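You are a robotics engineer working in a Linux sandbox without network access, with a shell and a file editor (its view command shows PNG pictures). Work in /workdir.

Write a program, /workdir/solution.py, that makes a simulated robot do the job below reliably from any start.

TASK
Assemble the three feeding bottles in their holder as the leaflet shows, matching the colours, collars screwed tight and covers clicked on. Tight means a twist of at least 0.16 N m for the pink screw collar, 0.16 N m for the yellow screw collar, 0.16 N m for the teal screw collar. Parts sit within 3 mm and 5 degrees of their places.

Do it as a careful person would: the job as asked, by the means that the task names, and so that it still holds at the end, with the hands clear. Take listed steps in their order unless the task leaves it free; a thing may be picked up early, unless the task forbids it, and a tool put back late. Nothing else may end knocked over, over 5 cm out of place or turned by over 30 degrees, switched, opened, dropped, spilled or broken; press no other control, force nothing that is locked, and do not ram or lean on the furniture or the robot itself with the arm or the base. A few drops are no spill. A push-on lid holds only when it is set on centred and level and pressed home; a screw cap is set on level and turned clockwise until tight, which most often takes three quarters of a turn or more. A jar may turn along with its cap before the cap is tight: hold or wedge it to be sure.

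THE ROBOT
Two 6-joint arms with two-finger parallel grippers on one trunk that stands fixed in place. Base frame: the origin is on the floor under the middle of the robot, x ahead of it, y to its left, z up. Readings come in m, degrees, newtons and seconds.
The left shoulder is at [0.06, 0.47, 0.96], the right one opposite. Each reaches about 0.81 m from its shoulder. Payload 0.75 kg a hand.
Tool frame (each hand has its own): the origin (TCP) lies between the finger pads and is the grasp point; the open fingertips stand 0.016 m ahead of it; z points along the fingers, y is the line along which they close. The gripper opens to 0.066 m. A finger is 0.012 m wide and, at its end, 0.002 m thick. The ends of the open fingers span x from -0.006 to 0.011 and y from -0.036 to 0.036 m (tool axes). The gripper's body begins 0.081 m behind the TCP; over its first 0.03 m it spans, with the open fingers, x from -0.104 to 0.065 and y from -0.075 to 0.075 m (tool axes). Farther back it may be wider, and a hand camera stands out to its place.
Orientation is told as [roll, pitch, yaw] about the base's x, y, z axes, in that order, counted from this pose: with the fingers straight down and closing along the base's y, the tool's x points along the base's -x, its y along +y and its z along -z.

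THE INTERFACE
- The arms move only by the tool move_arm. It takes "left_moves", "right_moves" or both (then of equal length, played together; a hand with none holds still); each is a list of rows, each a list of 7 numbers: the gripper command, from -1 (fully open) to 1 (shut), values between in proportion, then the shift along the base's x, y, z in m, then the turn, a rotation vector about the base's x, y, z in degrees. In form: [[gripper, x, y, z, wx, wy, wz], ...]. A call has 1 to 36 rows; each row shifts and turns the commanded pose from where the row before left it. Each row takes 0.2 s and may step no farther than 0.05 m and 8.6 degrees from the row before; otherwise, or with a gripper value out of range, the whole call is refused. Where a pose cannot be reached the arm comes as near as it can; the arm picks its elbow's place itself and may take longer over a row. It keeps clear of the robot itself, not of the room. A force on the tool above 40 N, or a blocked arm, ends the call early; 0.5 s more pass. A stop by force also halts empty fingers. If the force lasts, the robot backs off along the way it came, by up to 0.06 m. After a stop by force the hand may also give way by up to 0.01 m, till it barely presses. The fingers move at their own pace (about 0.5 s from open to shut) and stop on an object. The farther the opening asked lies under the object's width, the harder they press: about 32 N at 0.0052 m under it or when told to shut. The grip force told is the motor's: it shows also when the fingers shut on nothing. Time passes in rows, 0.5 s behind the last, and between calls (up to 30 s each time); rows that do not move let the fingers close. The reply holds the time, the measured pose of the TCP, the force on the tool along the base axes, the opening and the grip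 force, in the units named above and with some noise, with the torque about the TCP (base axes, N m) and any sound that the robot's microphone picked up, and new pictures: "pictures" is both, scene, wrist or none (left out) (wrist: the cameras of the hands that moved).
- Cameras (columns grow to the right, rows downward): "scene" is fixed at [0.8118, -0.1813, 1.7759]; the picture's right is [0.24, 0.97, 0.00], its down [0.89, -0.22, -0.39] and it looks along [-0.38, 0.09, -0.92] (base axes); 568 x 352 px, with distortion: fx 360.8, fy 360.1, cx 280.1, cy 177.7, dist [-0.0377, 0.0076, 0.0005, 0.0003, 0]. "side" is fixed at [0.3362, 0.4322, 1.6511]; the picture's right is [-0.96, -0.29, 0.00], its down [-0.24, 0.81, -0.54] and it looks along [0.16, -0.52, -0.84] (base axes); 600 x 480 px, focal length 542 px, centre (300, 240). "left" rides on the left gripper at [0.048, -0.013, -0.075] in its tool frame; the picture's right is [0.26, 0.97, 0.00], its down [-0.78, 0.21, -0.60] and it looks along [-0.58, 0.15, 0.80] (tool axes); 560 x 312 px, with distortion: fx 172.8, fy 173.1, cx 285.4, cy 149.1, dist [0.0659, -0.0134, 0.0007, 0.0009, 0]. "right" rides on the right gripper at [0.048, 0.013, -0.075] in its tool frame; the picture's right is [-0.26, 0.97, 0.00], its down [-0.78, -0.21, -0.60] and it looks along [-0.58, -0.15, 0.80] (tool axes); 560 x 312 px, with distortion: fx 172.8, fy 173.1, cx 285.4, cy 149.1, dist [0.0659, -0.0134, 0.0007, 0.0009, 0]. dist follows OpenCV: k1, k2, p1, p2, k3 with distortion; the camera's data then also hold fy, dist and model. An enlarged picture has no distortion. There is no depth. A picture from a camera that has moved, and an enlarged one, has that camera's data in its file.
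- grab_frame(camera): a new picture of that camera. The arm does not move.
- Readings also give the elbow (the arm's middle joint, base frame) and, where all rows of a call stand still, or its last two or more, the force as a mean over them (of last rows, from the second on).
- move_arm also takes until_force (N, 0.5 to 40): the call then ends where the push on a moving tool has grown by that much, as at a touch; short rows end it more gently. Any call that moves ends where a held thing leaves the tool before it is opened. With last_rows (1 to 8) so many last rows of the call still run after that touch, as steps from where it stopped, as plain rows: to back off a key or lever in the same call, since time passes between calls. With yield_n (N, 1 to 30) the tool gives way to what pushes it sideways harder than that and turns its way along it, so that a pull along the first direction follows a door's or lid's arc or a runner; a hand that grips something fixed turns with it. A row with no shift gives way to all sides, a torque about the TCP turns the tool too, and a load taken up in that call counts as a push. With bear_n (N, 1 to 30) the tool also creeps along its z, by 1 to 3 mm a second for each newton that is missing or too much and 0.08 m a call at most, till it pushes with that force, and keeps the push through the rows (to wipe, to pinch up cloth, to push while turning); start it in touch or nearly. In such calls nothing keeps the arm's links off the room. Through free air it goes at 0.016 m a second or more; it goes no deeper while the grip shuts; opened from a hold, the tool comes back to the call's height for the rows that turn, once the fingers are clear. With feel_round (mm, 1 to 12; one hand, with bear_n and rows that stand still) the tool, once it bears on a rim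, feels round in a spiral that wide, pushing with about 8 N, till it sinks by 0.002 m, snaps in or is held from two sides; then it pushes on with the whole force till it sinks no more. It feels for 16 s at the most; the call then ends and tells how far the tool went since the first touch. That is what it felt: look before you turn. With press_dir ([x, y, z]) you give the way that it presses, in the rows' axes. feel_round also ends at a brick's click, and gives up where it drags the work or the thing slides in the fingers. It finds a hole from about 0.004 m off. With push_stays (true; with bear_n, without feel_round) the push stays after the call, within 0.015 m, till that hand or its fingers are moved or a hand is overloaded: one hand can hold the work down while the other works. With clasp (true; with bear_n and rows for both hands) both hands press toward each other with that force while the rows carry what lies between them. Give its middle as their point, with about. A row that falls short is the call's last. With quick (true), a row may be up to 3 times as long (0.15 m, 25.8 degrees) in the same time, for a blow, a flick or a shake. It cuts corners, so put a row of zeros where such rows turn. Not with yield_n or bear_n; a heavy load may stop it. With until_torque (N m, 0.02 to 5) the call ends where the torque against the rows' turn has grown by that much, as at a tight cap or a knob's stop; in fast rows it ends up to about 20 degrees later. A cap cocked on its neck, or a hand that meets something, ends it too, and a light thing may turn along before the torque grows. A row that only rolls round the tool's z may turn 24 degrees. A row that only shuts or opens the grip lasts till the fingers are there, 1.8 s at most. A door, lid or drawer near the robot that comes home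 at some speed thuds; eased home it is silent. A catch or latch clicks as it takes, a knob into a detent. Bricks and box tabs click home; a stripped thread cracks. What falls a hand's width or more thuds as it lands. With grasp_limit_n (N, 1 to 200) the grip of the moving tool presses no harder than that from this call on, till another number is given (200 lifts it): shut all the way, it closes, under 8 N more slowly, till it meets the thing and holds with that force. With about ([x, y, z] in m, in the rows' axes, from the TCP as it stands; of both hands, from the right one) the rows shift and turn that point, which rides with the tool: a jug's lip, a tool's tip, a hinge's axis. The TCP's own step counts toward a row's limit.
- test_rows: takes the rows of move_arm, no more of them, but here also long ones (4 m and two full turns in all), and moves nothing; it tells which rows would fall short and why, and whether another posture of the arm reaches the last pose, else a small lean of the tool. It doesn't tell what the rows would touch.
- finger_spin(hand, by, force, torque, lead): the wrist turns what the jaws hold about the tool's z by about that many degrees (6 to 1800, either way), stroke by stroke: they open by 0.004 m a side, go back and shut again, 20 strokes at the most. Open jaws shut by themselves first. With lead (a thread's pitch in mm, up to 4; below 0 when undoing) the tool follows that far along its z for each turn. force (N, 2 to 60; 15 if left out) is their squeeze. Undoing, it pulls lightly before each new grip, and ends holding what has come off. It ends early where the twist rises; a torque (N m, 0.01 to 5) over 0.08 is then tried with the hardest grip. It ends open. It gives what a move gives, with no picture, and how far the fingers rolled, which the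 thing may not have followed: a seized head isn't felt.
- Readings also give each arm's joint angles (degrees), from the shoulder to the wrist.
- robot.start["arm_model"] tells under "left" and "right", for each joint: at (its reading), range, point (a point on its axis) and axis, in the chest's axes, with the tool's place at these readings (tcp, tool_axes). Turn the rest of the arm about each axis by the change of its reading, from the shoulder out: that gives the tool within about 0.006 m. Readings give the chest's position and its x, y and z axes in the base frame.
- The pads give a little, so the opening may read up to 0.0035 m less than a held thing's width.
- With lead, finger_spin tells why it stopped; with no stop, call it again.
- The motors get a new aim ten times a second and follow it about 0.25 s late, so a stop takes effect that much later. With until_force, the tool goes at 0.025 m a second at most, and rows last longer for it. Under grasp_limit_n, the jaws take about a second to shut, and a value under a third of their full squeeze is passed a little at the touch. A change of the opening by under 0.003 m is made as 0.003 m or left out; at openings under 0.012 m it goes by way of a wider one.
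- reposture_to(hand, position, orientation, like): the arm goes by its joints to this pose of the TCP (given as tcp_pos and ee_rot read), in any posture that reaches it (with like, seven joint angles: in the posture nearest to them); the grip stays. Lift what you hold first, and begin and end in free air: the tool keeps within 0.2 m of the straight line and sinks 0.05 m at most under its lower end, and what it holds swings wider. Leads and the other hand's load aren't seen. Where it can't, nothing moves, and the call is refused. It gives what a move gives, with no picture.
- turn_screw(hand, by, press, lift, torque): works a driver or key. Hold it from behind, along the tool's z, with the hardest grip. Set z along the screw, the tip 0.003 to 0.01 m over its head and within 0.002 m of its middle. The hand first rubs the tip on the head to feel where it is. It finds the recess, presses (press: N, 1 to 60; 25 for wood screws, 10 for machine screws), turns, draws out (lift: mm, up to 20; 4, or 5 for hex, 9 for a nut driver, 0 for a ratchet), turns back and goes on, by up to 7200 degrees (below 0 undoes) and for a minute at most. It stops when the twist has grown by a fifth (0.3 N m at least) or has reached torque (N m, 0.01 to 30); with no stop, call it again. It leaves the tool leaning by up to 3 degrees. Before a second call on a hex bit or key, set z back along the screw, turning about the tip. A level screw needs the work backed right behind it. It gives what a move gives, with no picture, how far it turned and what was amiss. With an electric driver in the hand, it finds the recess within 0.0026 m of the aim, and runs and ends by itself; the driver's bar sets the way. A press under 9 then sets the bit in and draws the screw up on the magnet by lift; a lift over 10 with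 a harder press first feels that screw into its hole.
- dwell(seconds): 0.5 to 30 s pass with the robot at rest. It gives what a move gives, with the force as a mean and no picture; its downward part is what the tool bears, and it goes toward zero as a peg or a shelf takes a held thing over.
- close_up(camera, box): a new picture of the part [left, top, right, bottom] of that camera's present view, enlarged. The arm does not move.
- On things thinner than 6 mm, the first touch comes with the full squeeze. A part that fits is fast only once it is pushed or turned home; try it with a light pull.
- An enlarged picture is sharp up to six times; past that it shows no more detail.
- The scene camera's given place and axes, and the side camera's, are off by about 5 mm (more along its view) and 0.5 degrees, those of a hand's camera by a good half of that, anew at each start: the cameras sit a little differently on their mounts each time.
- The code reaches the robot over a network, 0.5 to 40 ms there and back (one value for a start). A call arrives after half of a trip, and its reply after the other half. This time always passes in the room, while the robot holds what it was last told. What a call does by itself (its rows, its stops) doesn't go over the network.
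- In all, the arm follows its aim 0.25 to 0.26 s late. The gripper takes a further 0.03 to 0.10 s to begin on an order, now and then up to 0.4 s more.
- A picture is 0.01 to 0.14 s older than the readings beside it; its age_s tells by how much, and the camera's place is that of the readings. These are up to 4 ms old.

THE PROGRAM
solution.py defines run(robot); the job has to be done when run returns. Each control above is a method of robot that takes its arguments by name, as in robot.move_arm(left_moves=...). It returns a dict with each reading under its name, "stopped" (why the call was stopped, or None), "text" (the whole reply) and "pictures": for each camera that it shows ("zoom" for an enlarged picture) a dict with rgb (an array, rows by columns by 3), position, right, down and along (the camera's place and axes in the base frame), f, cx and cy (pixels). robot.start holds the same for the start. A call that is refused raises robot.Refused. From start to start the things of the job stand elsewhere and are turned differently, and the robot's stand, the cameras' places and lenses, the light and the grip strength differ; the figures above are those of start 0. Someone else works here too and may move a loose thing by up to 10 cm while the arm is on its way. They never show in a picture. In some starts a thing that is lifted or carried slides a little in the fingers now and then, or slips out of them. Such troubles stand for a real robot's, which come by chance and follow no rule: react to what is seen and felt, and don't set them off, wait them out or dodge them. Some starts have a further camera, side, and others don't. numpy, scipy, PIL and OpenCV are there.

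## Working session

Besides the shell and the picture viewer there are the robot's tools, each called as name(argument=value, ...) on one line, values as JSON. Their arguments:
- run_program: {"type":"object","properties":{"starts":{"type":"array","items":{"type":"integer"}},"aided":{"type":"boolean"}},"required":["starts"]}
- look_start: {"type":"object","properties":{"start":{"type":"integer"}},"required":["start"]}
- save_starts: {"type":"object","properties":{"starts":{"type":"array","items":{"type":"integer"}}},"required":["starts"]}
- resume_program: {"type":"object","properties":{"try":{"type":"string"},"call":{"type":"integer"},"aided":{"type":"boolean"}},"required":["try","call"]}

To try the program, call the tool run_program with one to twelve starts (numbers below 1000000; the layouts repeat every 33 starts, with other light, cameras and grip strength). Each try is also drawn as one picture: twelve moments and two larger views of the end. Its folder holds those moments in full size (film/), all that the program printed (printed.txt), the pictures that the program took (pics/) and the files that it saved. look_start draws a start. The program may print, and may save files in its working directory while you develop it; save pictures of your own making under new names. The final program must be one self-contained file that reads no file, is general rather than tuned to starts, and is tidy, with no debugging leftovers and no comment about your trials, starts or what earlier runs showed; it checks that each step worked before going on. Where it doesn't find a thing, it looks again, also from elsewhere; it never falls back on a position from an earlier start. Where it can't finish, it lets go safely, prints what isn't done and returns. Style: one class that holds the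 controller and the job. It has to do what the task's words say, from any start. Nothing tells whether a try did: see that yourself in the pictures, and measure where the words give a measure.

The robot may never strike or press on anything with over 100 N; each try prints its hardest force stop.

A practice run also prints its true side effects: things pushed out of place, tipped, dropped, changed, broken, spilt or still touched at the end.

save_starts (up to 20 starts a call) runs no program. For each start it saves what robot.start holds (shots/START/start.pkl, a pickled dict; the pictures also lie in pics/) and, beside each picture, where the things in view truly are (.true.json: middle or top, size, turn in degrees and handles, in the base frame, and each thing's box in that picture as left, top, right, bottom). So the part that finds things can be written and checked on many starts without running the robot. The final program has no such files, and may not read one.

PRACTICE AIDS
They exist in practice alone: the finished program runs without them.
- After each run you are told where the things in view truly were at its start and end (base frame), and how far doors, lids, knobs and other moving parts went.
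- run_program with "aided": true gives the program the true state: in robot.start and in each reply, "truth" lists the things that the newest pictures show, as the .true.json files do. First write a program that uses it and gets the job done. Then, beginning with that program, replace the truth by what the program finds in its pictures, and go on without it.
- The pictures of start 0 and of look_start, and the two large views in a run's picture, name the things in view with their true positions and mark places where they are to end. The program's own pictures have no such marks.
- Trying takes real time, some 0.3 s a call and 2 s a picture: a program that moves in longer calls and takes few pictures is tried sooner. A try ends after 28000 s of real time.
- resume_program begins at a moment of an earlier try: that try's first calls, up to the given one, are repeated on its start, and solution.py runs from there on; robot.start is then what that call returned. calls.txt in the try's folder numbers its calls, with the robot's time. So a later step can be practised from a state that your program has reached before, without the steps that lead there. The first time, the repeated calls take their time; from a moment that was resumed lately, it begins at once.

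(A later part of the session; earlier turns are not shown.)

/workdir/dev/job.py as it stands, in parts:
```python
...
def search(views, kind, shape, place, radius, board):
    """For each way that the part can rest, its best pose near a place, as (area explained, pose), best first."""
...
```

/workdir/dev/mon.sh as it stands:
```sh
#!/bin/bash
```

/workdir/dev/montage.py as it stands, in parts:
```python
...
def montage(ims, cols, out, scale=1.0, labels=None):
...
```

```bash
cd /workdir; tail -3 /tmp/mon.log; pgrep -f mon.sh; awk '$2>=178 && $2<=335' runs/021_start104/log.txt | cut -c1-170
```

```text
bash: line 285: setsid: command not found
 114   178  stack pink d [ 0.  -0.   0.5  0.  -0.   0. ] 95.00 0.61 at [25.5 80.6  9.5] tilt 0.0
 114   178  seated bottle d [ 0.   0.7 -0.9 -1.4 -0.2  0. ] 0.54 0.90 at [25.7 80.   8.6] tilt 1.4
 114   178  ===== bottle 0 real 339 cpu 21
 132   188  surveyed 12 of 12 ycov:t90/q0.91 pcov:t1/q0.89 tcov:t1/q0.88 tub:t80/q0.78 tub:t79/q0.77 tub:t89/q0.65 pcol:t19/q0.57 ycol:t0/q0.52 tea:t0/q0.48 tea:t20/q0.37
 132   188  plan right 2.141 True 36.200 70.000
 135   202  locate tube d [-0.4 -2.2 -0.1 -0.2  0.4 -0.2] 0.87 0.90 at [-136.4  146.    18.4] tilt 78.5
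 137   204  locate tube d [ 0.1 -0.1 -0.5  0.2 -0.5 -0.1] 0.81 0.94 at [-136.2  145.9   17.9] tilt 79.1
 139   207  gripped 34.600 12.400 [ 0.5 -0.8 -1.1]
 142   209  inspect tube d [-1.7 -2.  -1.5 -0.5  1.5  0.4] 1.00 0.92 in hand [-2.5  0.3  8.9] axis [-0.928  0.004 -0.371]
 142   209  seat cost 0.634
 144   215  inspect tube d [-0.4  0.4 -0.3  2.1  1.3 -0.1] 1.00 0.96 in hand [-2.4  0.4  9.5] axis [-0.912  0.003 -0.411]
 144   215  stack teal d [0. 0. 0. 0. 0. 0.] 0.00 0.00 at [ 25. -80.   9.] tilt 0.0
 146   218  inspect tube d [ 0.1  0.1 -0.1 -0.5 -0.2  0. ] 1.00 0.95 in hand [-2.4  0.3  9.6] axis [-0.916  0.001 -0.402]
 146   218  stack teal d [-1.5  0.6  1.   0.1  0.1 -0. ] 108.00 0.85 at [ 23.3 -79.3  10. ] tilt 0.1
 146   218  lined [-0.7 -1.6 -0.8 -0.7  0.1 -0.1]
 148   220  inspect tube d [-0.1  0.2  0.1  0.2  0.2  0. ] 1.00 0.93 in hand [-2.6  0.2  9.8] axis [-0.914 -0.    -0.407]
 148   220  stack teal d [-0.1  2.4  0.8 -0.1 -0.   0. ] 141.00 0.90 at [ 23.5 -77.2   9.8] tilt 0.1
 148   220  down [ 1.1 -0.4  6.9  0.6  0.1 -0.5] [-7.7, -3.9, 9.7]
 151   222  inspect tube d [ 0.  -0.3 -0.1 -0.2 -0.2 -0. ] 1.00 0.93 in hand [-2.4  0.3  9.6] axis [-0.915  0.002 -0.402]
 151   222  stack teal d [-0.3 -1.2  1.1  0.   0.  -0. ] 96.00 0.77 at [ 23.1 -78.2  10.1] tilt 0.0
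 151   222  lined [ 2.8  0.2  1.2 -0.2 -1.   0. ]
 153   224  inspect tube d [0.1 0.2 0.2 0.8 0.6 0. ] 1.00 0.95 in hand [-2.6  0.1  9.6] axis [-0.909 -0.    -0.417]
 153   224  stack teal d [ 0.2  1.4  1.  -0.   0.   0. ] 130.00 0.88 at [ 23.3 -76.8  10. ] tilt 0.1
 153   224  down [-0.9  1.1  6.9  1.3  0.8 -0.4] [-3.7, -3.3, 11.3]
 156   226  inspect tube d [0.1 0.3 0.3 1.1 0.8 0. ] 1.00 0.92 in hand [-2.9 -0.1  9.7] axis [-0.899 -0.002 -0.439]
 156   226  stack teal d [-0.4 -1.3  1.4 -0.   0.  -0. ] 113.00 0.86 at [ 23.  -78.1  10.4] tilt 0.0
 157   226  lined [-0.341 -0.469 -0.873 -0.227  0.383  0.884]
 159   228  inspect tube d [-0.   0.2  0.3  1.3  0.9  0. ] 1.00 0.93 in hand [-3.2 -0.2  9.6] axis [-0.887 -0.004 -0.463]
 159   228  stack teal d [ 0.   1.7  0.7 -0.2 -0.   0. ] 138.00 0.86 at [ 23.1 -76.6   9.7] tilt 0.2
 159   228  down [-2.3  2.1  7.6  2.1  1.5  0.2] [0.7, -3.2, 11.1]
 162   230  inspect tube d [-0.2 -0.6 -0.6 -2.8 -2.  -0. ] 1.00 0.94 in hand [-2.5  0.3  9.6] axis [-0.913  0.001 -0.409]
 162   230  stack teal d [-0.5 -1.4  0.4 -0.1  0.  -0. ] 148.00 0.81 at [ 22.5 -77.8   9.4] tilt 0.1
 165   232  lined [ 1.3  0.3  0.9  0.2 -0.1  0.1]
 167   234  inspect tube d [-0.1  0.1 -0.1 -0.3 -0.2 -0. ] 1.00 0.93 in hand [-2.5  0.3  9.8] axis [-0.915  0.001 -0.403]
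 167   234  stack teal d [ 0.4  1.3  1.1 -0.2 -0.   0. ] 145.00 0.90 at [ 22.9 -76.8  10.1] tilt 0.2
 167   234  down [-0.1 -0.9  6.8  0.2  0.1 -0. ] [-2.1, -2.5, 8.9]
 170   236  inspect tube d [ 0.1 -0.1  0.1  0.3  0.1  0. ] 1.00 0.92 in hand [-2.5  0.3  9.6] axis [-0.913  0.002 -0.408]
 170   236  stack teal d [-0.3 -1.3  1.1 -0.  -0.   0. ] 97.00 0.79 at [ 22.6 -77.8  10.1] tilt 0.0
 171   236  lined [ 0.6  0.4  2.2  0.1 -0.2  0.2]
 173   238  inspect tube d [0.1 0.4 0.3 0.8 0.9 0. ] 1.00 0.93 in hand [-2.8 -0.   9.7] axis [-0.904 -0.005 -0.427]
 173   238  stack teal d [ 1.   1.1  1.  -0.1  0.1 -0. ] 125.00 0.86 at [ 23.3 -76.8  10. ] tilt 0.2
 173   238  down [-3.1  1.6  7.2  1.5  1.7 -0.5] [0.8, -2.0, 11.0]
 176   240  inspect tube d [-0.2 -0.3 -0.3 -0.9 -0.9  0. ] 1.00 0.86 in hand [-2.5  0.3  9.7] axis [-0.914  0.001 -0.406]
 176   240  stack teal d [-0.6 -1.5  1.2 -0.   0.   0. ] 118.00 0.87 at [ 22.9 -78.2  10.2] tilt 0.0
 176   240  lined [ 0.4 -1.6 -2.5 -1.2 -0.8  0.2]
 178   242  inspect tube d [-0.   0.6  0.4  1.8  1.1  0. ] 1.00 0.94 in hand [-3.  -0.   9.9] axis [-0.898  0.    -0.44 ]
 178   242  stack teal d [ 0.1  1.4  0.7 -0.1 -0.1 -0. ] 142.00 0.90 at [ 23.2 -77.    9.7] tilt 0.2
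 178   242  down [-1.2  3.3  7.6  2.2  1.3 -0.3] [-5.9, -3.6, 10.4]
 181   244  inspect tube d [ 0.2 -0.3 -0.3 -1.7 -0.7 -0. ] 1.00 0.96 in hand [-2.6  0.   9.8] axis [-0.911 -0.004 -0.411]
 181   244  stack teal d [-0.  -0.9  1.  -0.  -0.  -0. ] 146.00 0.79 at [ 23.2 -77.7  10. ] tilt 0.1
 182   244  lined [ 1.3  0.8  1.1 -0.3 -0.8 -0.6]
 184   246  inspect tube d [-0.1 -0.   0.   0.1  0.  -0. ] 1.00 0.93 in hand [-2.7  0.1  9.8] axis [-0.911 -0.003 -0.413]
 184   246  stack teal d [ 0.7  0.8  1.  -0.1  0.1  0. ] 138.00 0.91 at [ 23.6 -76.9  10. ] tilt 0.1
 184   246  down [-2.7  1.5  6.8  0.9  0.8 -0.3] [-9.3, -4.3, 11.7]
 187   248  inspect tube d [-0.1 -0.5 -0.3 -0.8 -0.9 -0. ] 1.00 0.85 in hand [-2.2  0.5  9.6] axis [-0.919  0.004 -0.395]
 187   248  stack teal d [-0.7 -0.4  0.8 -0.  -0.1 -0. ] 107.00 0.78 at [ 23.2 -77.3   9.8] tilt 0.1
 187   248  lined [ 0.8 -1.6 -2.  -0.8 -1.   0.1]
 189   250  inspect tube d [-0.   0.1  0.1  0.4  0.2 -0. ] 1.00 0.93 in hand [-2.4  0.5  9.6] axis [-0.915  0.004 -0.403]
 189   250  stack teal d [ 0.2  0.3  1.  -0.  -0.  -0. ] 122.00 0.94 at [ 23.3 -77.   10. ] tilt 0.0
 189   250  down [-1.   1.2  6.4  0.9  0.8 -0.5] [-8.5, -4.6, 10.3]
 190   250  MISHAP the tube does not go onto the teal bottle's place @ advance:1827 seat:1679
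 190   250  ===== tube 3 real 549 cpu 29
 193   254  aside 1.750 [ 0.38  -0.065  0.749] [-0.752  0.631  0.191]
 195   260  inspect tube d [ 0.1  0.2  0.1  0.2  0.3 -0.1] 1.00 0.95 in hand [-2.3  0.3  9.4] axis [-0.913  0.002 -0.408]
 213   272  surveyed 12 of 12 ycov:t90/q0.90 pcov:t1/q0.89 tcov:t1/q0.87 tub:t79/q0.80 pcol:t19/q0.67 tub:t78/q0.71 tub:t89/q0.66 ycol:t0/q0.53 tea:t0/q0.48 tcol:t0/q0.45
 213   272  plan right 0.920 True 36.200 60.000
 215   284  locate tube d [-0.3 -2.8 -0.8 -0.7 -0.7 -0.5] 0.88 0.96 at [-127.7   78.8   16.7] tilt 79.4
 217   285  locate tube d [ 0.4 -0.4  0.6 -0.6 -0.7 -0.1] 0.89 0.95 at [-127.3   78.4   17.3] tilt 80.3
 219   288  gripped 34.400 12.000 [ 1.2 -1.7 -1.4]
 222   290  inspect tube d [-2.6  1.  -0.6  0.2  0.3 -0.5] 1.00 0.94 in hand [-4.1  0.4  6.6] axis [-0.862 -0.009 -0.507]
 222   290  seat cost 0.531
 224   298  inspect tube d [ 0.6 -0.4  0.2 -0.2 -0.4  0. ] 1.00 1.00 in hand [-4.6  0.3  7.1] axis [-0.858 -0.008 -0.514]
 224   298  stack teal d [0. 0. 0. 0. 0. 0.] 0.00 0.00 at [ 25. -80.   9.] tilt 0.0
 226   301  inspect tube d [-0.1  0.  -0.1  0.1  0.1  0. ] 1.00 0.98 in hand [-4.5  0.3  7.1] axis [-0.859 -0.008 -0.512]
 226   301  stack teal d [-1.  -0.8  1.   0.1 -0.2 -0. ] 157.00 0.77 at [ 24.4 -80.5  10.1] tilt 0.3
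 227   302  lined [-0.6 -1.5 -2.  -0.2  0.2  0.1]
 229   303  inspect tube d [-0.9  0.4  0.2 -1.1 -2.2 -0. ] 1.00 0.92 in hand [-4.1  0.4  6. ] axis [-0.836 -0.004 -0.548]
 229   303  stack teal d [ 2.9  0.1  0.8 -0.3  0.2  0. ] 148.00 0.85 at [ 26.6 -81.3   9.8] tilt 0.4
 229   303  down [ 2.  -0.1  9.6 -1.4 -2.8  0.6] [-4.1, -4.9, 9.5]
 232   305  inspect tube d [-0.1  0.1 -0.   0.   0.   0. ] 1.00 0.96 in hand [-4.   0.4  5.9] axis [-0.837 -0.004 -0.547]
 232   305  stack teal d [-1.8 -0.7  0.3 -0.1 -0.1 -0. ] 155.00 0.78 at [ 25.3 -81.5   9.3] tilt 0.1
 232   305  lined [ 1.5  2.2  2.4  0.4 -0.3 -0. ]
 234   307  inspect tube d [ 0.3 -0.2 -0.1  0.3  0.5  0. ] 1.00 0.92 in hand [-4.2  0.4  6.2] axis [-0.842 -0.005 -0.539]
 234   307  stack teal d [ 2.2 -0.6  0.8 -0.2  0.2  0. ] 158.00 0.71 at [ 27.  -82.3   9.8] tilt 0.3
 234   307  down [ 1.6  2.3  9.5  0.4 -0.4  0.4] [-1.8, -0.1, 11.3]
 237   308  inspect tube d [-0.2  0.1  0.  -0.2 -0.4 -0. ] 1.00 0.98 in hand [-4.1  0.4  6. ] axis [-0.838 -0.004 -0.545]
 237   308  stack teal d [-0.8 -1.2  0.1  0.   0.1 -0. ] 159.00 0.78 at [ 26.3 -83.1   9.1] tilt 0.1
 238   309  lined [ 1.5  1.4  1.5  0.4 -0.4 -0.5]
 240   311  inspect tube d [ 0.1 -0.1 -0.   0.2  0.2  0. ] 1.00 0.96 in hand [-4.1  0.4  6.2] axis [-0.841 -0.005 -0.541]
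 240   311  stack teal d [ 1.2  1.4  0.3 -0.3  0.2  0. ] 178.00 0.80 at [ 27.4 -82.2   9.3] tilt 0.3
 240   311  down [ 2.4 -1.1  9.9  0.  -0.9 -0.2] [-0.1, 0.9, 9.7]
 243   312  inspect tube d [-0.2  0.1  0.  -0.1 -0.3  0. ] 1.00 0.95 in hand [-4.   0.4  6. ] axis [-0.838 -0.004 -0.546]
 243   312  stack teal d [-1.9 -0.4  0.3 -0.  -0.1 -0. ] 160.00 0.75 at [ 25.9 -82.2   9.3] tilt 0.1
 243   312  lined [ 0.6 -0.8 -2.3 -0.5  0.  -0.2]
 245   314  inspect tube d [-0. -0.  0. -0. -0. -0.] 1.00 0.92 in hand [-4.   0.4  6. ] axis [-0.838 -0.004 -0.546]
 245   314  stack teal d [ 1.4 -0.1  0.8 -0.2  0.1  0. ] 166.00 0.74 at [ 27.  -82.6   9.8] tilt 0.3
 245   314  down [ 2.5 -0.   9.3 -0.6 -0.9  0.5] [-1.1, 0.0, 10.0]
 248   316  inspect tube d [ 0.8 -0.4 -0.2  0.9  1.8  0. ] 1.00 0.97 in hand [-4.4  0.3  6.8] axis [-0.857 -0.008 -0.516]
 248   316  stack teal d [-1.4 -0.2  0.3 -0.  -0.1  0. ] 145.00 0.72 at [ 25.9 -82.5   9.3] tilt 0.1
 250   317  lined [-0.5  1.   1.6  0.4  0.2  0.9]
 252   319  inspect tube d [ 0.1 -0.1 -0.   0.2  0.2  0. ] 1.00 0.93 in hand [-4.5  0.3  7. ] axis [-0.859 -0.009 -0.512]
 252   319  stack teal d [ 1.4  0.4  0.7 -0.2  0.1  0. ] 146.00 0.84 at [ 27.1 -82.5   9.7] tilt 0.3
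 252   319  down [ 1.2  0.   9.1 -0.1 -0.9  0.6] [-4.5, -5.8, 12.8]
 255   320  inspect tube d [ 0.2 -0.  -0.  -0.1  0.2 -0. ] 1.00 0.96 in hand [-4.5  0.3  7.2] axis [-0.86  -0.007 -0.51 ]
 255   320  stack teal d [-0.9 -0.2  0.3  0.  -0.  -0. ] 173.00 0.82 at [ 26.4 -82.2   9.3] tilt 0.0
 255   320  lined [-0.5 -0.8 -1.7 -0.3  0.2  0.3]
 257   322  inspect tube d [ 0.1 -0.1 -0.   0.2  0.3  0. ] 1.00 0.89 in hand [-4.6  0.3  7.3] axis [-0.864 -0.009 -0.504]
 257   322  stack teal d [ 1.2  1.3  1.3 -0.1 -0.  -0. ] 139.00 0.80 at [ 27.5 -81.1  10.3] tilt 0.1
 257   322  down [ 2.1 -1.   8.6  0.1 -0.4  0.4] [-5.5, -6.4, 12.4]
 260   324  inspect tube d [-0.2  0.1  0.  -0.2 -0.4 -0. ] 1.00 0.95 in hand [-4.5  0.2  7.1] axis [-0.86  -0.009 -0.51 ]
 260   324  stack teal d [-0.6 -1.8 -0.3  0.   0.1  0. ] 142.00 0.72 at [ 26.8 -82.7   8.7] tilt 0.1
 260   324  lined [ 1.7  1.6  1.6  0.2 -0.3 -0.3]
 262   326  inspect tube d [ 0.1  0.  -0.   0.1  0.4  0. ] 1.00 0.91 in hand [-4.5  0.3  7.2] axis [-0.863 -0.009 -0.505]
 262   326  stack teal d [ 0.7  0.4  0.7 -0.2  0.2 -0. ] 138.00 0.80 at [ 27.2 -82.7   9.7] tilt 0.3
 262   326  down [ 3.3  0.2  8.8 -0.4 -0.9  0.3] [-1.8, -1.5, 11.5]
 265   327  inspect tube d [-0.   0.   0.  -0.1 -0.3 -0. ] 1.00 0.95 in hand [-4.5  0.3  7.2] axis [-0.86  -0.008 -0.509]
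 265   327  stack teal d [-0.7 -0.6 -0.  -0.   0.  -0. ] 158.00 0.79 at [ 26.8 -82.9   9. ] tilt 0.1
 265   327  lined [ 1.3  1.1  0.3  0.  -0.4 -0.1]
 267   329  inspect tube d [ 0.1 -0.1 -0.   0.2  0.2  0. ] 1.00 0.91 in hand [-4.6  0.2  7.2] axis [-0.863 -0.009 -0.505]
 267   329  stack teal d [ 0.5 -0.2  0.7 -0.1  0.  -0. ] 144.00 0.84 at [ 27.4 -83.3   9.7] tilt 0.1
 267   329  down [ 2.1  0.9  8.8  0.  -0.9  0.6] [-2.1, 1.0, 11.1]
 268   330  MISHAP the tube does not go onto the teal bottle's place @ advance:1827 seat:1679
 268   330  ===== tube 3 real 777 cpu 37
 271   334  aside 1.745 [ 0.38  -0.065  0.749] [-0.752  0.631  0.191]
```

```bash
cd /workdir/dev; cat src/30_shapes.py; cat montage.py; ls ../runs/021_start104/v | sed -n 20,60p | tr '\n' ' '
```

```text
# ---------------------------------------------------------------- shapes

GRAIN = 0.25 * MM
GLASS_FLOOR = (24.5 * MM, 3 * MM)


def lathe(paint, profile, anchor=None):
    """A turned shape from its section: (radius, height[, paint from here on]) in mm, anticlockwise."""
    start = np.array([corner[:2] for corner in profile]) * MM
    end = np.roll(start, -1, 0)
    along = unit(end - start)
    radius, height = start.max(0)
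    section = np.zeros((int(height / GRAIN) + 4, int(radius / GRAIN) + 3), np.uint8)
    cv2.fillPoly(section, [np.int32((start / GRAIN + [0, 1]) * 16)], 1, shift=4)
    section[0] = 0
    envelope = np.maximum.accumulate(section[:, ::-1], 1)[:, ::-1]
    field = cv2.distanceTransform(1 - envelope, cv2.DIST_L2, 5) - cv2.distanceTransform(envelope, cv2.DIST_L2, 5)
    opaque = section.copy()
    if paint == "glass":
        band = next(index for index, corner in enumerate(profile) if len(corner) > 2)
        opaque[:] = 0
        opaque[int(start[band, 1] / GRAIN):int(end[band, 1] / GRAIN), -9:-2] = 1
    skin = [circle(*(a + (b - a) * share), int(1000 * max(a[0], b[0])) + 4)
            for a, b in zip(start, end) if b[1] > a[1]
            for share in np.linspace(0, 1, int(norm(b - a) / 0.008) + 2)]
    return Record(start=start, end=end, along=along, normal=np.c_[along[:, 1], -along[:, 0]],
                  paint=np.array([PAINT[corner[2] if len(corner) > 2 else paint] for corner in profile]),
                  main_paint=PAINT[paint], radius=radius, height=height, section=section, opaque=opaque,
                  field=field * GRAIN, middle=UP * height / 2, anchor=UP * (anchor * MM if anchor else height / 2),
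                  skin=np.unique(np.vstack(skin).round(5), axis=0), stencils={})


def circle(radius, height, count):
    angle = np.arange(count) * 2 * np.pi / count
    return np.c_[radius * np.cos(angle), radius * np.sin(angle), np.full(count, height)]


def section_cells(shape, points):
    row = np.clip(points[..., 2] / GRAIN + 1.5, 0, shape.section.shape[0] - 1).astype(int)
    column = np.minimum(np.hypot(points[..., 0], points[..., 1]) / GRAIN + 0.5, shape.section.shape[1] - 1)
    return row, column.astype(int)


def shape_distance(shape, points):
    """Distance of points (in the shape's frame) from its outside; negative within."""
    radial = np.maximum(np.hypot(points[..., 0], points[..., 1]) - shape.radius, 0)
    axial = np.maximum(np.abs(points[..., 2] - shape.height / 2) - shape.height / 2, 0)
    inner = shape.field[section_cells(shape, points)]
    return np.where(radial + axial > 0, np.hypot(radial + np.maximum(inner, 0), axial), inner)


def box_distance(points, middle, half):
    outside = np.abs(points - middle) - half
    return norm(np.maximum(outside, 0)) + np.minimum(outside.max(-1), 0)


def make_shape(kind, colour):
    if kind == "bottle":
        return lathe("glass", [(0, 0), (22.5, 0), (24.8, 2), (25, 70, colour), (25.1, 82), (23, 89), (18.7, 95),
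                               (18.7, 106), (15.6, 106), (15.6, 96), (0, 96)])
    if kind == "tube":
        return lathe("blue", [(0, 0), (2.8, 0), (3.9, 1.2), (3.9, 61), (15.2, 71.2), (15.2, 76.2), (18.1, 76.2),
                              (18.1, 78.8), (12.8, 78.8), (12.8, 87.2), (9.8, 87.2), (9.8, 76), (0, 66)], anchor=76)
    if kind == "teat":
        return lathe("cream", [(13.5, 0), (18.3, 0), (18.3, 2.5), (15.1, 2.5), (15.1, 11), (14, 17), (10.5, 23),
                               (6.5, 27.5), (5.2, 31), (5.9, 36), (5.2, 39.7), (3, 42.3), (0, 43), (0, 28),
                               (13.5, 14)], anchor=14)
    if kind == "collar":
        return lathe(colour, [(19.7, 0), (23.6, 0), (23.6, 17), (20, 17), (20, 23), (15.75, 23), (15.75, 16.7),
                              (19.7, 16.7)])
    if kind == "cover":
        return lathe("pale " + colour, [(20.5, 0), (23.1, 0), (22.5, 31), (20.6, 41), (15.9, 47), (0, 47), (0, 44),
                                        (20.5, 30)])
    return lathe("white", [(25.3, 0), (30.2, 0), (30.2, 14, colour), (30.7, 14, colour), (30.7, 23.3, colour),
                           (28, 23.3), (25.3, 20.5)])


SHAPES = {(kind, colour): make_shape(kind, colour) for kind in STEPS + ("ring",)
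          for colour in ((None,) if kind in ("tube", "teat") else COLOURS)}
# How each kind of part can rest: its usual tilt from upright, and the range on uneven ground (degrees).
# Tilts under 60 degrees need something to lean on.
RESTS = {"bottle": ((0, 0, 0), (90, 81, 99)),
         "tube": ((0, 0, 0), (79, 67, 91), (44, 36, 60), (180, 180, 180)),
         "teat": ((0, 0, 0), (25, 16, 31), (111, 99, 126)),
         "collar": ((0, 0, 0), (20, 14, 26), (90, 90, 90), (180, 180, 180)),
         "cover": ((0, 0, 0), (20, 14, 26), (91, 79, 103), (180, 180, 180))}

# The work board, from the middle of its mat: boxes as (middle, half size), and the holder's rings.
BOARD_THICKNESS = 0.012
TABLE = (np.array([0.14, 0, -0.012]), np.array([0.345, 0.605, 0]))
BOARD = (np.array([0, 0, -0.006]), np.array([0.16, 0.35, 0.006]))
HOLDER = (np.array([0.025, 0, 0.00375]), np.array([0.042, 0.122, 0.00375]))
JIG = (np.array([0.025, 0, 0.004]), np.array([0.054, 0.134, 0.004]))
RACK = (np.array([0.1, 0.22, 0.021]), np.array([0.016, 0.086, 0.021]))
RING_PLACES = {colour: frame([0.025, 0.08 * (1 - index), 0.009]) for index, colour in enumerate(COLOURS)}
LEAFLET_SIZE, LEAFLET_SLOPE = (0.3, 0.42), 61 * DEG


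def ground_height(points, supports):
    """Height of the table, or of the supports on it, under points given in the board's frame."""
    ground = np.full(points.shape[:-1], -BOARD_THICKNESS)
    for middle, half in supports:
        ground[(np.abs(points - middle) < half - 2 * MM)[..., :2].all(-1)] = middle[2] + half[2]
    return ground


def resting_pose(shape, anchor, heading, tilts, board, supports=None):
    """Of these tilts, the one at which the shape lies lowest over the anchor, on the supports or on level ground."""
    poses = frame(anchor) @ turn(2, heading) @ turn(1, np.asarray(tilts) * DEG) @ frame(-shape.anchor)
    local = inverse(board) @ poses
    points = shape.skin @ np.swapaxes(local[:, :3, :3], 1, 2) + local[:, None, :3, 3]
    if supports is None:
        ground = ground_height(apply(inverse(board), anchor), (BOARD, JIG))
    else:
        ground = ground_height(points, supports)
    poses[:, 2, 3] += (ground - points[..., 2]).max(1)
    return poses[np.argmin(poses[:, 2, 3] + poses[:, 2, 2] * 0.8 * shape.anchor[2])]
import sys, cv2, numpy as np
def montage(ims, cols, out, scale=1.0, labels=None):
    ims=[cv2.imread(i) if isinstance(i,str) else i for i in ims]
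    ims=[cv2.resize(i,None,fx=scale,fy=scale,interpolation=cv2.INTER_CUBIC if scale>1 else cv2.INTER_AREA) for i in ims]
    h=max(i.shape[0] for i in ims); w=max(i.shape[1] for i in ims)
    rows=(len(ims)+cols-1)//cols
    M=np.zeros((rows*h,cols*w,3),np.uint8)
    for k,i in enumerate(ims):
        r,c=divmod(k,cols); M[r*h:r*h+i.shape[0],c*w:c*w+i.shape[1]]=i
        if labels: cv2.putText(M,str(labels[k]),(c*w+3,r*h+14),0,0.5,(0,255,255),1)
    cv2.imwrite(out,M)
0066_stack_teal.jpg 0066_stack_teal.pkl 0070_seated_bottle.jpg 0070_seated_bottle.pkl 0070_stack_teal.jpg 0070_stack_teal.pkl 0073_locate_bottle.jpg 0073_locate_bottle.pkl 0075_locate_bottle.jpg 0075_locate_bottle.pkl 0080_inspect_bottle.jpg 0080_inspect_bottle.pkl 0082_inspect_bottle.jpg 0082_inspect_bottle.pkl 0082_stack_yellow.jpg 0082_stack_yellow.pkl 0084_inspect_bottle.jpg 0084_inspect_bottle.pkl 0084_stack_yellow.jpg 0084_stack_yellow.pkl 0086_inspect_bottle.jpg 0086_inspect_bottle.pkl 0086_stack_yellow.jpg 0086_stack_yellow.pkl 0090_seated_bottle.jpg 0090_seated_bottle.pkl 0090_stack_yellow.jpg 0090_stack_yellow.pkl 0093_locate_bottle.jpg 0093_locate_bottle.pkl 0095_locate_bottle.jpg 0095_locate_bottle.pkl 0103_inspect_bottle.jpg 0103_inspect_bottle.pkl 0105_inspect_bottle.jpg 0105_inspect_bottle.pkl 0105_stack_pink.jpg 0105_stack_pink.pkl 0107_inspect_bottle.jpg 0107_inspect_bottle.pkl 0107_stack_pink.jpg 
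```

View /workdir/runs/021_start104/v/0229_stack_teal.jpg

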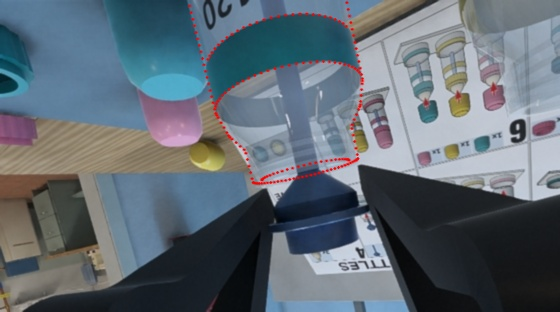

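```bash
cd /workdir; cat > dev/downs.py <<'EOF'
import sys,glob,re,numpy as np
kind=sys.argv[1]
for d in sorted(glob.glob('/workdir/runs/%s*'%sys.argv[2])):
    L=open(d+'/log.txt').read().split('\n'); last=None; out=[]
    for l in L:
        w=l.split()
        if len(w)<4: continue
        if w[2]=='inspect': last=l
        if w[2]=='seat' and last and ' '+kind in last: out.append([]); 
        if w[2]=='down' and ' '+kind in last:
            v=np.array(re.search(r'\[(.*?)\]',l).group(1).split(),float); ax=np.array(re.search(r'axis \[(.*?)\]',last).group(1).split(),float)
            h=np.array(re.search(r'hand \[(.*?)\]',last).group(1).split(),float)
            out[-1].append((w[0],v,np.degrees(np.arccos(-ax[2])),h))
    for o in out:
        if o: print(d[-8:],o[0][0],'slant %.0f->%.0f'%(o[0][2],o[-1][2]),'h',o[-1][3],' '.join('%.1f/%.1f'%(np.hypot(*v[:2]),v[2]) for _,v,_,_ in o))
EOF
python dev/downs.py tube 021; python dev/downs.py teat 021
```

```text
start100 153 slant 44->44 h [ 0.1 -1.6 10.5] 2.0/2.9
start100 175 slant 46->46 h [ 0.7 -0.1 10. ] 2.4/1.7
start100 196 slant 36->36 h [ 3.5 -0.1  8.4] 2.8/2.2
start101 144 slant 60->60 h [ 0.8 -1.1  8.7] 1.2/0.8
start101 163 slant 68->68 h [ 0.  -0.7  7.6] 3.4/0.5
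start101 184 slant 37->37 h [ 0.3 -1.   9.2] 1.6/0.1
start102 171 slant 50->50 h [-1.4 -0.7 10.5] 0.1/4.7 0.7/4.6 0.9/4.5 0.4/4.4 2.1/4.4 3.0/4.4 0.9/4.9 1.9/3.3
start102 232 slant 65->65 h [ 1.2 -0.9 10.3] 1.5/3.1
start102 254 slant 68->68 h [ 1.1 -1.2  9.6] 3.4/2.4
start104 148 slant 66->66 h [-2.4  0.5  9.6] 1.2/6.9 1.4/6.9 3.1/7.6 0.9/6.8 3.5/7.2 3.5/7.6 3.1/6.8 1.6/6.4
start104 229 slant 57->60 h [-4.6  0.2  7.2] 2.0/9.6 2.8/9.5 2.6/9.9 2.5/9.3 1.2/9.1 2.3/8.6 3.3/8.8 2.3/8.8
start104 308 slant 60->60 h [-2.1  0.3  8.8] 1.4/5.8 3.1/6.6 0.9/7.1 3.0/5.8 1.3/6.7 1.8/6.6 1.8/7.0 2.7/6.9
start104 387 slant 60->60 h [-4.   0.2 11.5] 1.0/6.5 2.1/6.8 1.7/6.6 2.0/6.9 1.8/7.1 1.9/6.7 1.9/6.2 0.6/6.1
start104 515 slant 59->58 h [-3.1  0.2  6.6] 2.6/8.6 3.5/6.2 4.1/8.3 3.0/8.5 0.8/8.3 3.3/8.1 2.9/8.4 3.4/8.3
start104 642 slant 60->59 h [-1.   0.3  9.4] 1.5/4.8 1.6/5.6 1.1/5.5 1.1/4.8 1.6/5.4 1.3/5.1 1.7/5.5 1.3/5.2
start104 768 slant 57->60 h [-3.3  0.2  8.6] 2.2/8.5 1.2/8.3 4.4/8.0 1.0/7.9 2.5/7.1 2.3/7.8 1.6/7.7 1.8/7.9
start104 896 slant 60->60 h [-2.6  0.5  6.5] 1.1/8.2 2.5/8.6 4.7/8.3 2.1/8.2 1.8/8.0 1.4/7.7 3.5/8.8 3.6/7.8
start104 1028 slant 59->60 h [-3.4  0.5  7.9] 1.2/8.2 2.9/8.4 1.3/8.3 1.9/8.3 1.8/8.7 7.0/8.4 1.3/8.1 2.1/8.2
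start104 1156 slant 60->60 h [-3.7  0.5  8.2] 0.5/8.4 2.7/8.5 1.5/8.3 2.4/8.8 2.8/8.3 1.1/9.0 4.3/8.2 2.2/8.4
start104 1284 slant 59->60 h [-4.8  0.3  8. ] 0.8/9.9 3.6/8.9 2.9/8.8 2.6/8.9 2.2/8.5 3.0/8.8 2.6/9.3 2.9/8.6
start104 1412 slant 59->59 h [-3.9  0.2  6.3] 1.2/9.0 3.1/8.8 5.4/9.2 2.0/9.1 2.5/9.3 3.0/8.9 5.6/9.1 1.6/9.3
start104 1540 slant 54->55 h [-3.7  0.3  8.3] 1.8/7.8 1.3/7.7 2.5/7.3 2.6/7.9 1.9/7.5 1.7/7.7 2.5/7.7 1.7/7.6
start105 151 slant 45->45 h [-1.3  0.7  7.7] 1.8/6.6 2.5/7.4 1.3/6.7 3.2/7.2 1.3/6.8 2.8/7.7 0.6/6.8 1.0/7.7
start105 235 slant 46->46 h [0.  0.7 9.2] 0.6/5.0 2.2/5.9 1.4/5.4 1.3/5.0 0.3/5.4 2.8/3.1
start105 413 slant 32->32 h [-0.4  0.7 10.5] 1.5/5.2 2.1/3.3
start105 441 slant 30->30 h [ 0.8  0.8 11.3] 0.4/3.9
start107 157 slant 53->53 h [-1.3  0.   5.5] 1.6/7.9 2.1/9.0 3.0/6.9 2.6/7.5 0.2/7.3 2.2/7.8 1.1/7.5 0.9/7.3
start107 243 slant 52->52 h [ 1.3  0.3 14.5] 0.5/1.2
start107 263 slant 55->54 h [-2.4 -0.1  8.2] 1.5/7.1 1.2/7.4 1.9/7.1 0.1/6.8 0.9/6.5 2.6/6.0 1.3/6.6 0.8/6.7
start107 347 slant 41->41 h [-1.4  0.1  8.4] 1.5/6.1 2.0/6.1 0.8/5.9 1.9/6.3 0.8/7.6 0.8/6.0 3.5/6.5 0.5/5.8
start107 433 slant 40->40 h [-2.1  0.1  8.1] 0.8/6.4 0.4/6.5 2.7/6.6 2.2/6.6 3.2/6.7 0.1/7.6 1.1/6.7 3.8/7.3
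start107 518 slant 40->40 h [-2.5  0.2  8.5] 1.3/6.7 0.5/8.0 4.0/7.0 1.0/6.6 2.2/6.6 0.7/6.6 0.7/6.7 4.2/6.3
start107 657 slant 40->40 h [-1.5  0.2  8.1] 0.9/6.3 0.9/6.3 0.8/6.4 2.4/6.4 2.0/6.7 2.5/6.4 0.6/6.1 1.2/6.3
start107 794 slant 41->41 h [-0.4  0.  10.5] 1.8/3.9
start107 816 slant 64->64 h [ 0.6  0.  10.6] 1.5/3.5
start100 233 slant 49->49 h [ 2.8 -0.9  9. ] 5.2/-0.5
start100 254 slant 30->30 h [-0.8 -1.2  7. ] 2.1/3.1
start100 278 slant 45->45 h [-0.2 -0.1  5.8] 4.7/4.3 5.1/17.9 4.9/16.5 10.4/17.5 5.3/17.8 1.6/11.2 2.2/11.3 1.3/12.2
start100 378 slant 50->50 h [ 0.9 -1.4  8.7] 7.6/2.6
start101 226 slant 55->60 h [ 1.4 -1.3  6.4] 2.8/5.0 2.6/4.0
start101 259 slant 37->81 h [-8.4 -0.8 12.5] 1.0/8.0 1.3/8.1 3.3/6.7 1.7/15.9 1.6/9.5 2.8/10.6 1.7/16.3 2.9/18.6
start101 360 slant 24->44 h [-0.1 -1.4  7.6] 1.4/4.8 1.5/5.4 0.7/5.3 1.3/4.0
start101 429 slant 53->68 h [-4.2 -1.3  8.4] 0.9/4.8 0.4/2.1
start101 532 slant 0->0 h [ 4.4  1.6 13.3] 4.0/10.4
start101 633 slant 45->56 h [-7.2 -4.   8.3] 0.9/5.8 1.3/8.2 1.9/6.4 1.7/8.7 0.6/11.1 3.0/9.4 0.9/10.3 1.0/11.6
start101 774 slant 35->40 h [-2.  -3.7  3.3] 1.7/9.5 0.8/5.6 2.1/7.9 3.4/6.9 0.9/10.0 1.7/9.7 0.4/9.3 1.0/9.9
start101 920 slant 36->36 h [-1.7 -0.6 10.7] 0.6/4.0
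start101 940 slant 32->39 h [-7.6 -3.5  4.8] 2.6/7.3 2.5/10.5 2.2/11.6 1.9/11.5 2.8/11.3 2.9/11.0 3.7/11.2 0.9/11.7
start101 1065 slant 41->12 h [ 5.4 -2.4 -1. ] 1.7/8.7 1.0/5.6 0.9/5.4 1.3/7.3
start101 1137 slant 14->17 h [-2.2 -2.8  2.9] 1.3/8.7 2.0/5.4 1.8/5.4 1.6/4.2 1.6/4.3 1.6/2.8
start102 296 slant 27->25 h [-1.2 -0.6  6. ] 2.6/7.7 1.0/5.9 1.4/7.9 2.5/9.5 1.8/7.2 2.7/8.6 1.1/2.0
start102 363 slant 22->26 h [ 0.8 -0.6  5.2] 1.6/5.7 0.5/6.5 2.8/8.7 1.0/7.6 2.2/9.1 0.4/3.0
start102 423 slant 75->75 h [-0.3 -0.7  4.4] 1.9/0.0
start105 482 slant 31->48 h [ 1.9 -0.7  7.4] 1.6/6.0 2.7/6.7 2.1/7.2 2.1/4.0 0.6/4.6 1.5/7.0 2.2/6.8 2.0/5.8
start105 579 slant 42->34 h [ 0.1 -1.  12. ] 1.3/5.1 0.9/6.8 2.0/7.7 0.4/6.6 1.4/6.9 1.5/6.2 1.1/5.7 7.7/8.8
start105 682 slant 32->51 h [ 2.4 -0.6  6.9] 0.3/8.1 1.6/8.1 2.6/7.9 2.3/8.7 1.2/6.2 0.5/5.5 1.3/5.5 0.6/6.4
start105 777 slant 33->47 h [ 1.2 -1.   9.6] 1.1/7.4 1.4/5.9 1.4/6.2 2.7/6.6 1.0/4.5 1.8/3.5
start105 837 slant 28->32 h [ 1.2 -0.5  6.6] 0.9/7.1 2.0/3.7
start105 864 slant 24->24 h [ 0.9 -0.9  8.1] 1.1/3.5
start107 854 slant 39->70 h [-4.8  3.4  9.3] 3.7/4.0 1.9/5.1 1.9/7.9 2.5/5.7 2.0/4.9 4.7/13.8 2.5/13.2 2.6/12.7
start107 953 slant 21->21 h [ 3.   1.5 16.3] 2.4/1.3
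start107 974 slant 27->83 h [-8.1 -0.6 15.1] 1.3/8.4 2.3/8.8 3.0/9.3 0.9/5.9 1.0/16.7 2.4/4.6 2.3/4.8 2.9/5.9
start107 1083 slant 33->80 h [-10.1  -1.5  13.8] 1.7/8.8 0.5/6.7 4.0/10.0 5.6/7.2 0.8/9.2 0.5/9.0 1.0/9.5 0.5/9.5
start107 1291 slant 30->9 h [ 0.6 -0.4 10.7] 2.8/9.6 3.8/9.3 3.5/8.2 2.2/9.4 1.6/8.2 1.7/8.9 7.2/6.9 2.1/8.9
start107 1443 slant 11->11 h [1.1 0.4 5.8] 2.1/8.6
start107 1538 slant 8->8 h [ 2.1 -0.4  5. ] 3.5/8.2
start107 1737 slant 74->84 h [-1.6 -0.5 11. ] 2.0/10.5 1.7/10.9 3.0/9.0 1.4/9.5 1.4/9.5 2.1/9.0 0.4/9.8 1.6/10.5
start107 1889 slant 26->10 h [ 2.  -0.1 16.2] 4.9/9.4 1.9/9.5 4.7/9.1 4.4/8.2 3.3/0.8
start107 2037 slant 75->84 h [1.3 1.3 8.5] 1.7/9.6 1.4/10.2 0.8/8.4 1.4/9.6 1.6/9.0 1.7/8.9 1.2/8.5 1.0/7.4
```

```bash
cd /workdir; awk '$1>=466 && $1<=530' runs/021_start105/log.txt | cut -c1-150; cd dev; python - <<'EOF'
from montage import *
import glob
f=sorted(glob.glob('/workdir/runs/021_start105/v/*inspect_teat.jpg'))[:12]
montage(f,3,'/workdir/dev/v/m.png',0.8,[x.split('/')[-1][:4] for x in f])
EOF
```

```text
 469   561  gripped 27.100 4.400 [ 0.3 -2.  -0.2]
 472   563  inspect teat d [-0.4  1.5 -0.6  1.   0.   0. ] 0.83 0.94 in hand [ 3.5 -1.   8.7] axis [-0.443 -0.    -0.897]
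 472   563  seat cost 0.000
 474   570  inspect teat d [-0.2 -0.2  0.2 -1.2  0.7  0. ] 0.81 0.95 in hand [ 3.7 -0.9  8.4] axis [-0.464  0.002 -0.886]
 474   570  stack pink d [-2.2 -0.8  0.6 -0.1  0.  -0. ] 225.00 0.75 at [22.8 79.   9.6] tilt 0.1
 476   572  inspect teat d [0.3 0.1 0.1 1.2 0.9 0. ] 0.83 0.94 in hand [ 3.4 -1.1  8.5] axis [-0.458 -0.024 -0.889]
 476   572  stack pink d [-0.1  0.3  0.4 -0.2 -0.  -0. ] 230.00 0.73 at [22.8 79.1  9.4] tilt 0.2
 480   575  lined [0.6 1.5 2.7 0.3 0.2 0.1]
 482   577  inspect teat d [-0.5 -0.2  0.8 -3.9  1.  -0. ] 0.81 0.99 in hand [ 3.4 -0.8  7.6] axis [-0.514  0.004 -0.858]
 482   577  stack pink d [ 0.1 -0.3  0.7 -0.1 -0.   0. ] 198.00 0.68 at [22.9 79.   9.7] tilt 0.1
 482   577  down [ 1.3  0.9  6.  -3.7  0.3  0.1] [2.7, 4.3, 5.7]
 485   578  inspect teat d [ 1.1  1.1 -1.  -0.9 -0.3 -0. ] 0.83 0.96 in hand [ 2.5 -0.9  9.2] axis [-0.522  0.018 -0.853]
 485   578  stack pink d [ 0.   0.2  0.7 -0.2 -0.   0. ] 222.00 0.76 at [22.9 79.1  9.7] tilt 0.2
 488   581  lined [-0.3 -0.5  1.2 -0.5  0.4 -0.1]
 490   583  inspect teat d [-0.2  0.4  0.2 -0.2 -3.7 -0. ] 0.83 0.93 in hand [ 2.3 -0.6  9.2] axis [-0.49   0.071 -0.869]
 490   583  stack pink d [ 1.1  0.1 -1.4 -0.  -0.1 -0. ] 209.00 0.73 at [24.2 79.5  7.6] tilt 0.1
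 490   583  down [ 2.2  1.5  6.7  0.4 -4.1 -0.1] [1.0, 0.7, 7.5]
 493   584  inspect teat d [-0.4 -0.5  0.7 -1.9  2.   0. ] 0.83 0.96 in hand [ 2.5 -0.6  8.3] axis [-0.53   0.064 -0.845]
 493   584  stack pink d [-0.9 -0.2  1.  -0.1  0.1 -0. ] 211.00 0.73 at [22.8 79.2 10. ] tilt 0.1
 496   587  lined [-0.3 -0.4  1.1  0.1 -0.1 -0. ]
 498   588  inspect teat d [-1.  -0.9  0.6  0.6  5.   0.1] 0.81 0.88 in hand [ 3.3 -0.3  7.1] axis [-0.569 -0.012 -0.822]
 498   588  stack pink d [ 0.9  0.2 -1.1  0.   0.  -0. ] 220.00 0.79 at [24.  79.5  7.9] tilt 0.0
 498   588  down [-2.1  0.3  7.2  1.4  4.4  0. ] [2.4, 2.7, 10.0]
 501   590  inspect teat d [ 0.1  0.1 -0.1 -2.3 -3.6  0. ] 0.81 0.94 in hand [ 3.2 -0.3  7.2] axis [-0.563  0.063 -0.824]
 501   590  stack pink d [-0.6 -0.2  0.5 -0.2 -0.  -0. ] 199.00 0.74 at [23.4 79.   9.5] tilt 0.2
 503   592  lined [ 0.4  0.5  1.1  0.2 -0.  -0.3]
 505   594  inspect teat d [0.7 0.7 0.1 0.2 1.6 0. ] 0.90 0.89 in hand [ 2.3 -0.5  7.7] axis [-0.576  0.039 -0.816]
 505   594  stack pink d [-0.1 -0.1  0.7 -0.1 -0.1  0. ] 214.00 0.74 at [23.4 79.   9.7] tilt 0.1
 505   594  down [ 1.9  1.   4.   0.6  1.3 -0.2] [2.3, 1.8, 5.2]
 508   596  inspect teat d [-1.  -1.1  0.5 -3.4  2.2  0. ] 0.95 0.94 in hand [ 3.2 -0.4  6.4] axis [-0.632  0.044 -0.773]
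 508   596  stack pink d [-0.3 -0.9  0.3 -0.1  0.1  0. ] 250.00 0.89 at [22.8 78.3  9.3] tilt 0.1
 511   598  lined [-0.38  -0.111  0.116  0.169 -0.01  -0.19 ]
 513   600  inspect teat d [ 0.2  0.2  0.3 -2.6  2.8  0. ] 0.95 0.97 in hand [ 2.8 -0.4  6.4] axis [-0.682  0.033 -0.73 ]
 513   600  stack pink d [ 0.6  0.6  0.  -0.   0.  -0. ] 200.00 0.75 at [23.6 79.   9. ] tilt 0.0
 513   600  down [ 0.3 -0.5  4.6 -1.7  2.4 -0. ] [-0.7, -2.7, 5.8]
 516   602  inspect teat d [ 0.5  0.4 -0.1 -0.1 -0.4 -0. ] 0.97 0.91 in hand [ 2.4 -0.5  7. ] axis [-0.679  0.04  -0.733]
 516   602  stack pink d [ 0.5  0.8 -0.6 -0.   0.1 -0. ] 207.00 0.84 at [23.9 79.7  8.4] tilt 0.1
 520   606  lined [ 0.576  0.436  0.462  0.027  0.026 -0.009]
 522   607  inspect teat d [ 0.   0.1  0.  -0.1  0.6  0. ] 0.97 0.94 in hand [ 2.3 -0.5  7. ] axis [-0.685  0.032 -0.728]
 522   607  stack pink d [ 0.3 -0.  -0.2 -0.   0.1  0. ] 197.00 0.78 at [24.3 79.8  8.8] tilt 0.1
 522   607  down [ 0.4  1.4  7.   0.9  0.2 -0.3] [1.9, 1.2, 6.0]
 525   609  inspect teat d [ 0.3  0.1  0.1 -0.1 -0.   0. ] 0.97 0.92 in hand [ 2.1 -0.6  7.2] axis [-0.686  0.034 -0.727]
 525   609  stack pink d [-0.3  0.1  0.1 -0.   0.1  0. ] 215.00 0.80 at [23.9 79.8  9.1] tilt 0.1
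 525   609  lined [ 0.369  0.366  0.162  0.034 -0.103  0.144]
 527   611  inspect teat d [-0.5 -0.4 -0.1 -1.6  1.3  0. ] 0.95 0.91 in hand [ 2.6 -0.4  6.8] axis [-0.712  0.032 -0.701]
 527   611  stack pink d [ 0.6  0.5  0.   0.   0.  -0. ] 188.00 0.75 at [24.7 80.4  9. ] tilt 0.0
 527   611  down [-2.2  0.1  6.8 -0.9  1.2  0.2] [-0.7, 0.8, 4.1]
 530   613  inspect teat d [-0.  -0.1  0.1  0.5  0.2 -0. ] 0.95 0.92 in hand [ 2.6 -0.5  6.7] axis [-0.709  0.023 -0.705]
 530   613  stack pink d [ 0.5 -0.3 -0.9 -0.   0.   0. ] 211.00 0.83 at [25.2 80.   8.1] tilt 0.1
```

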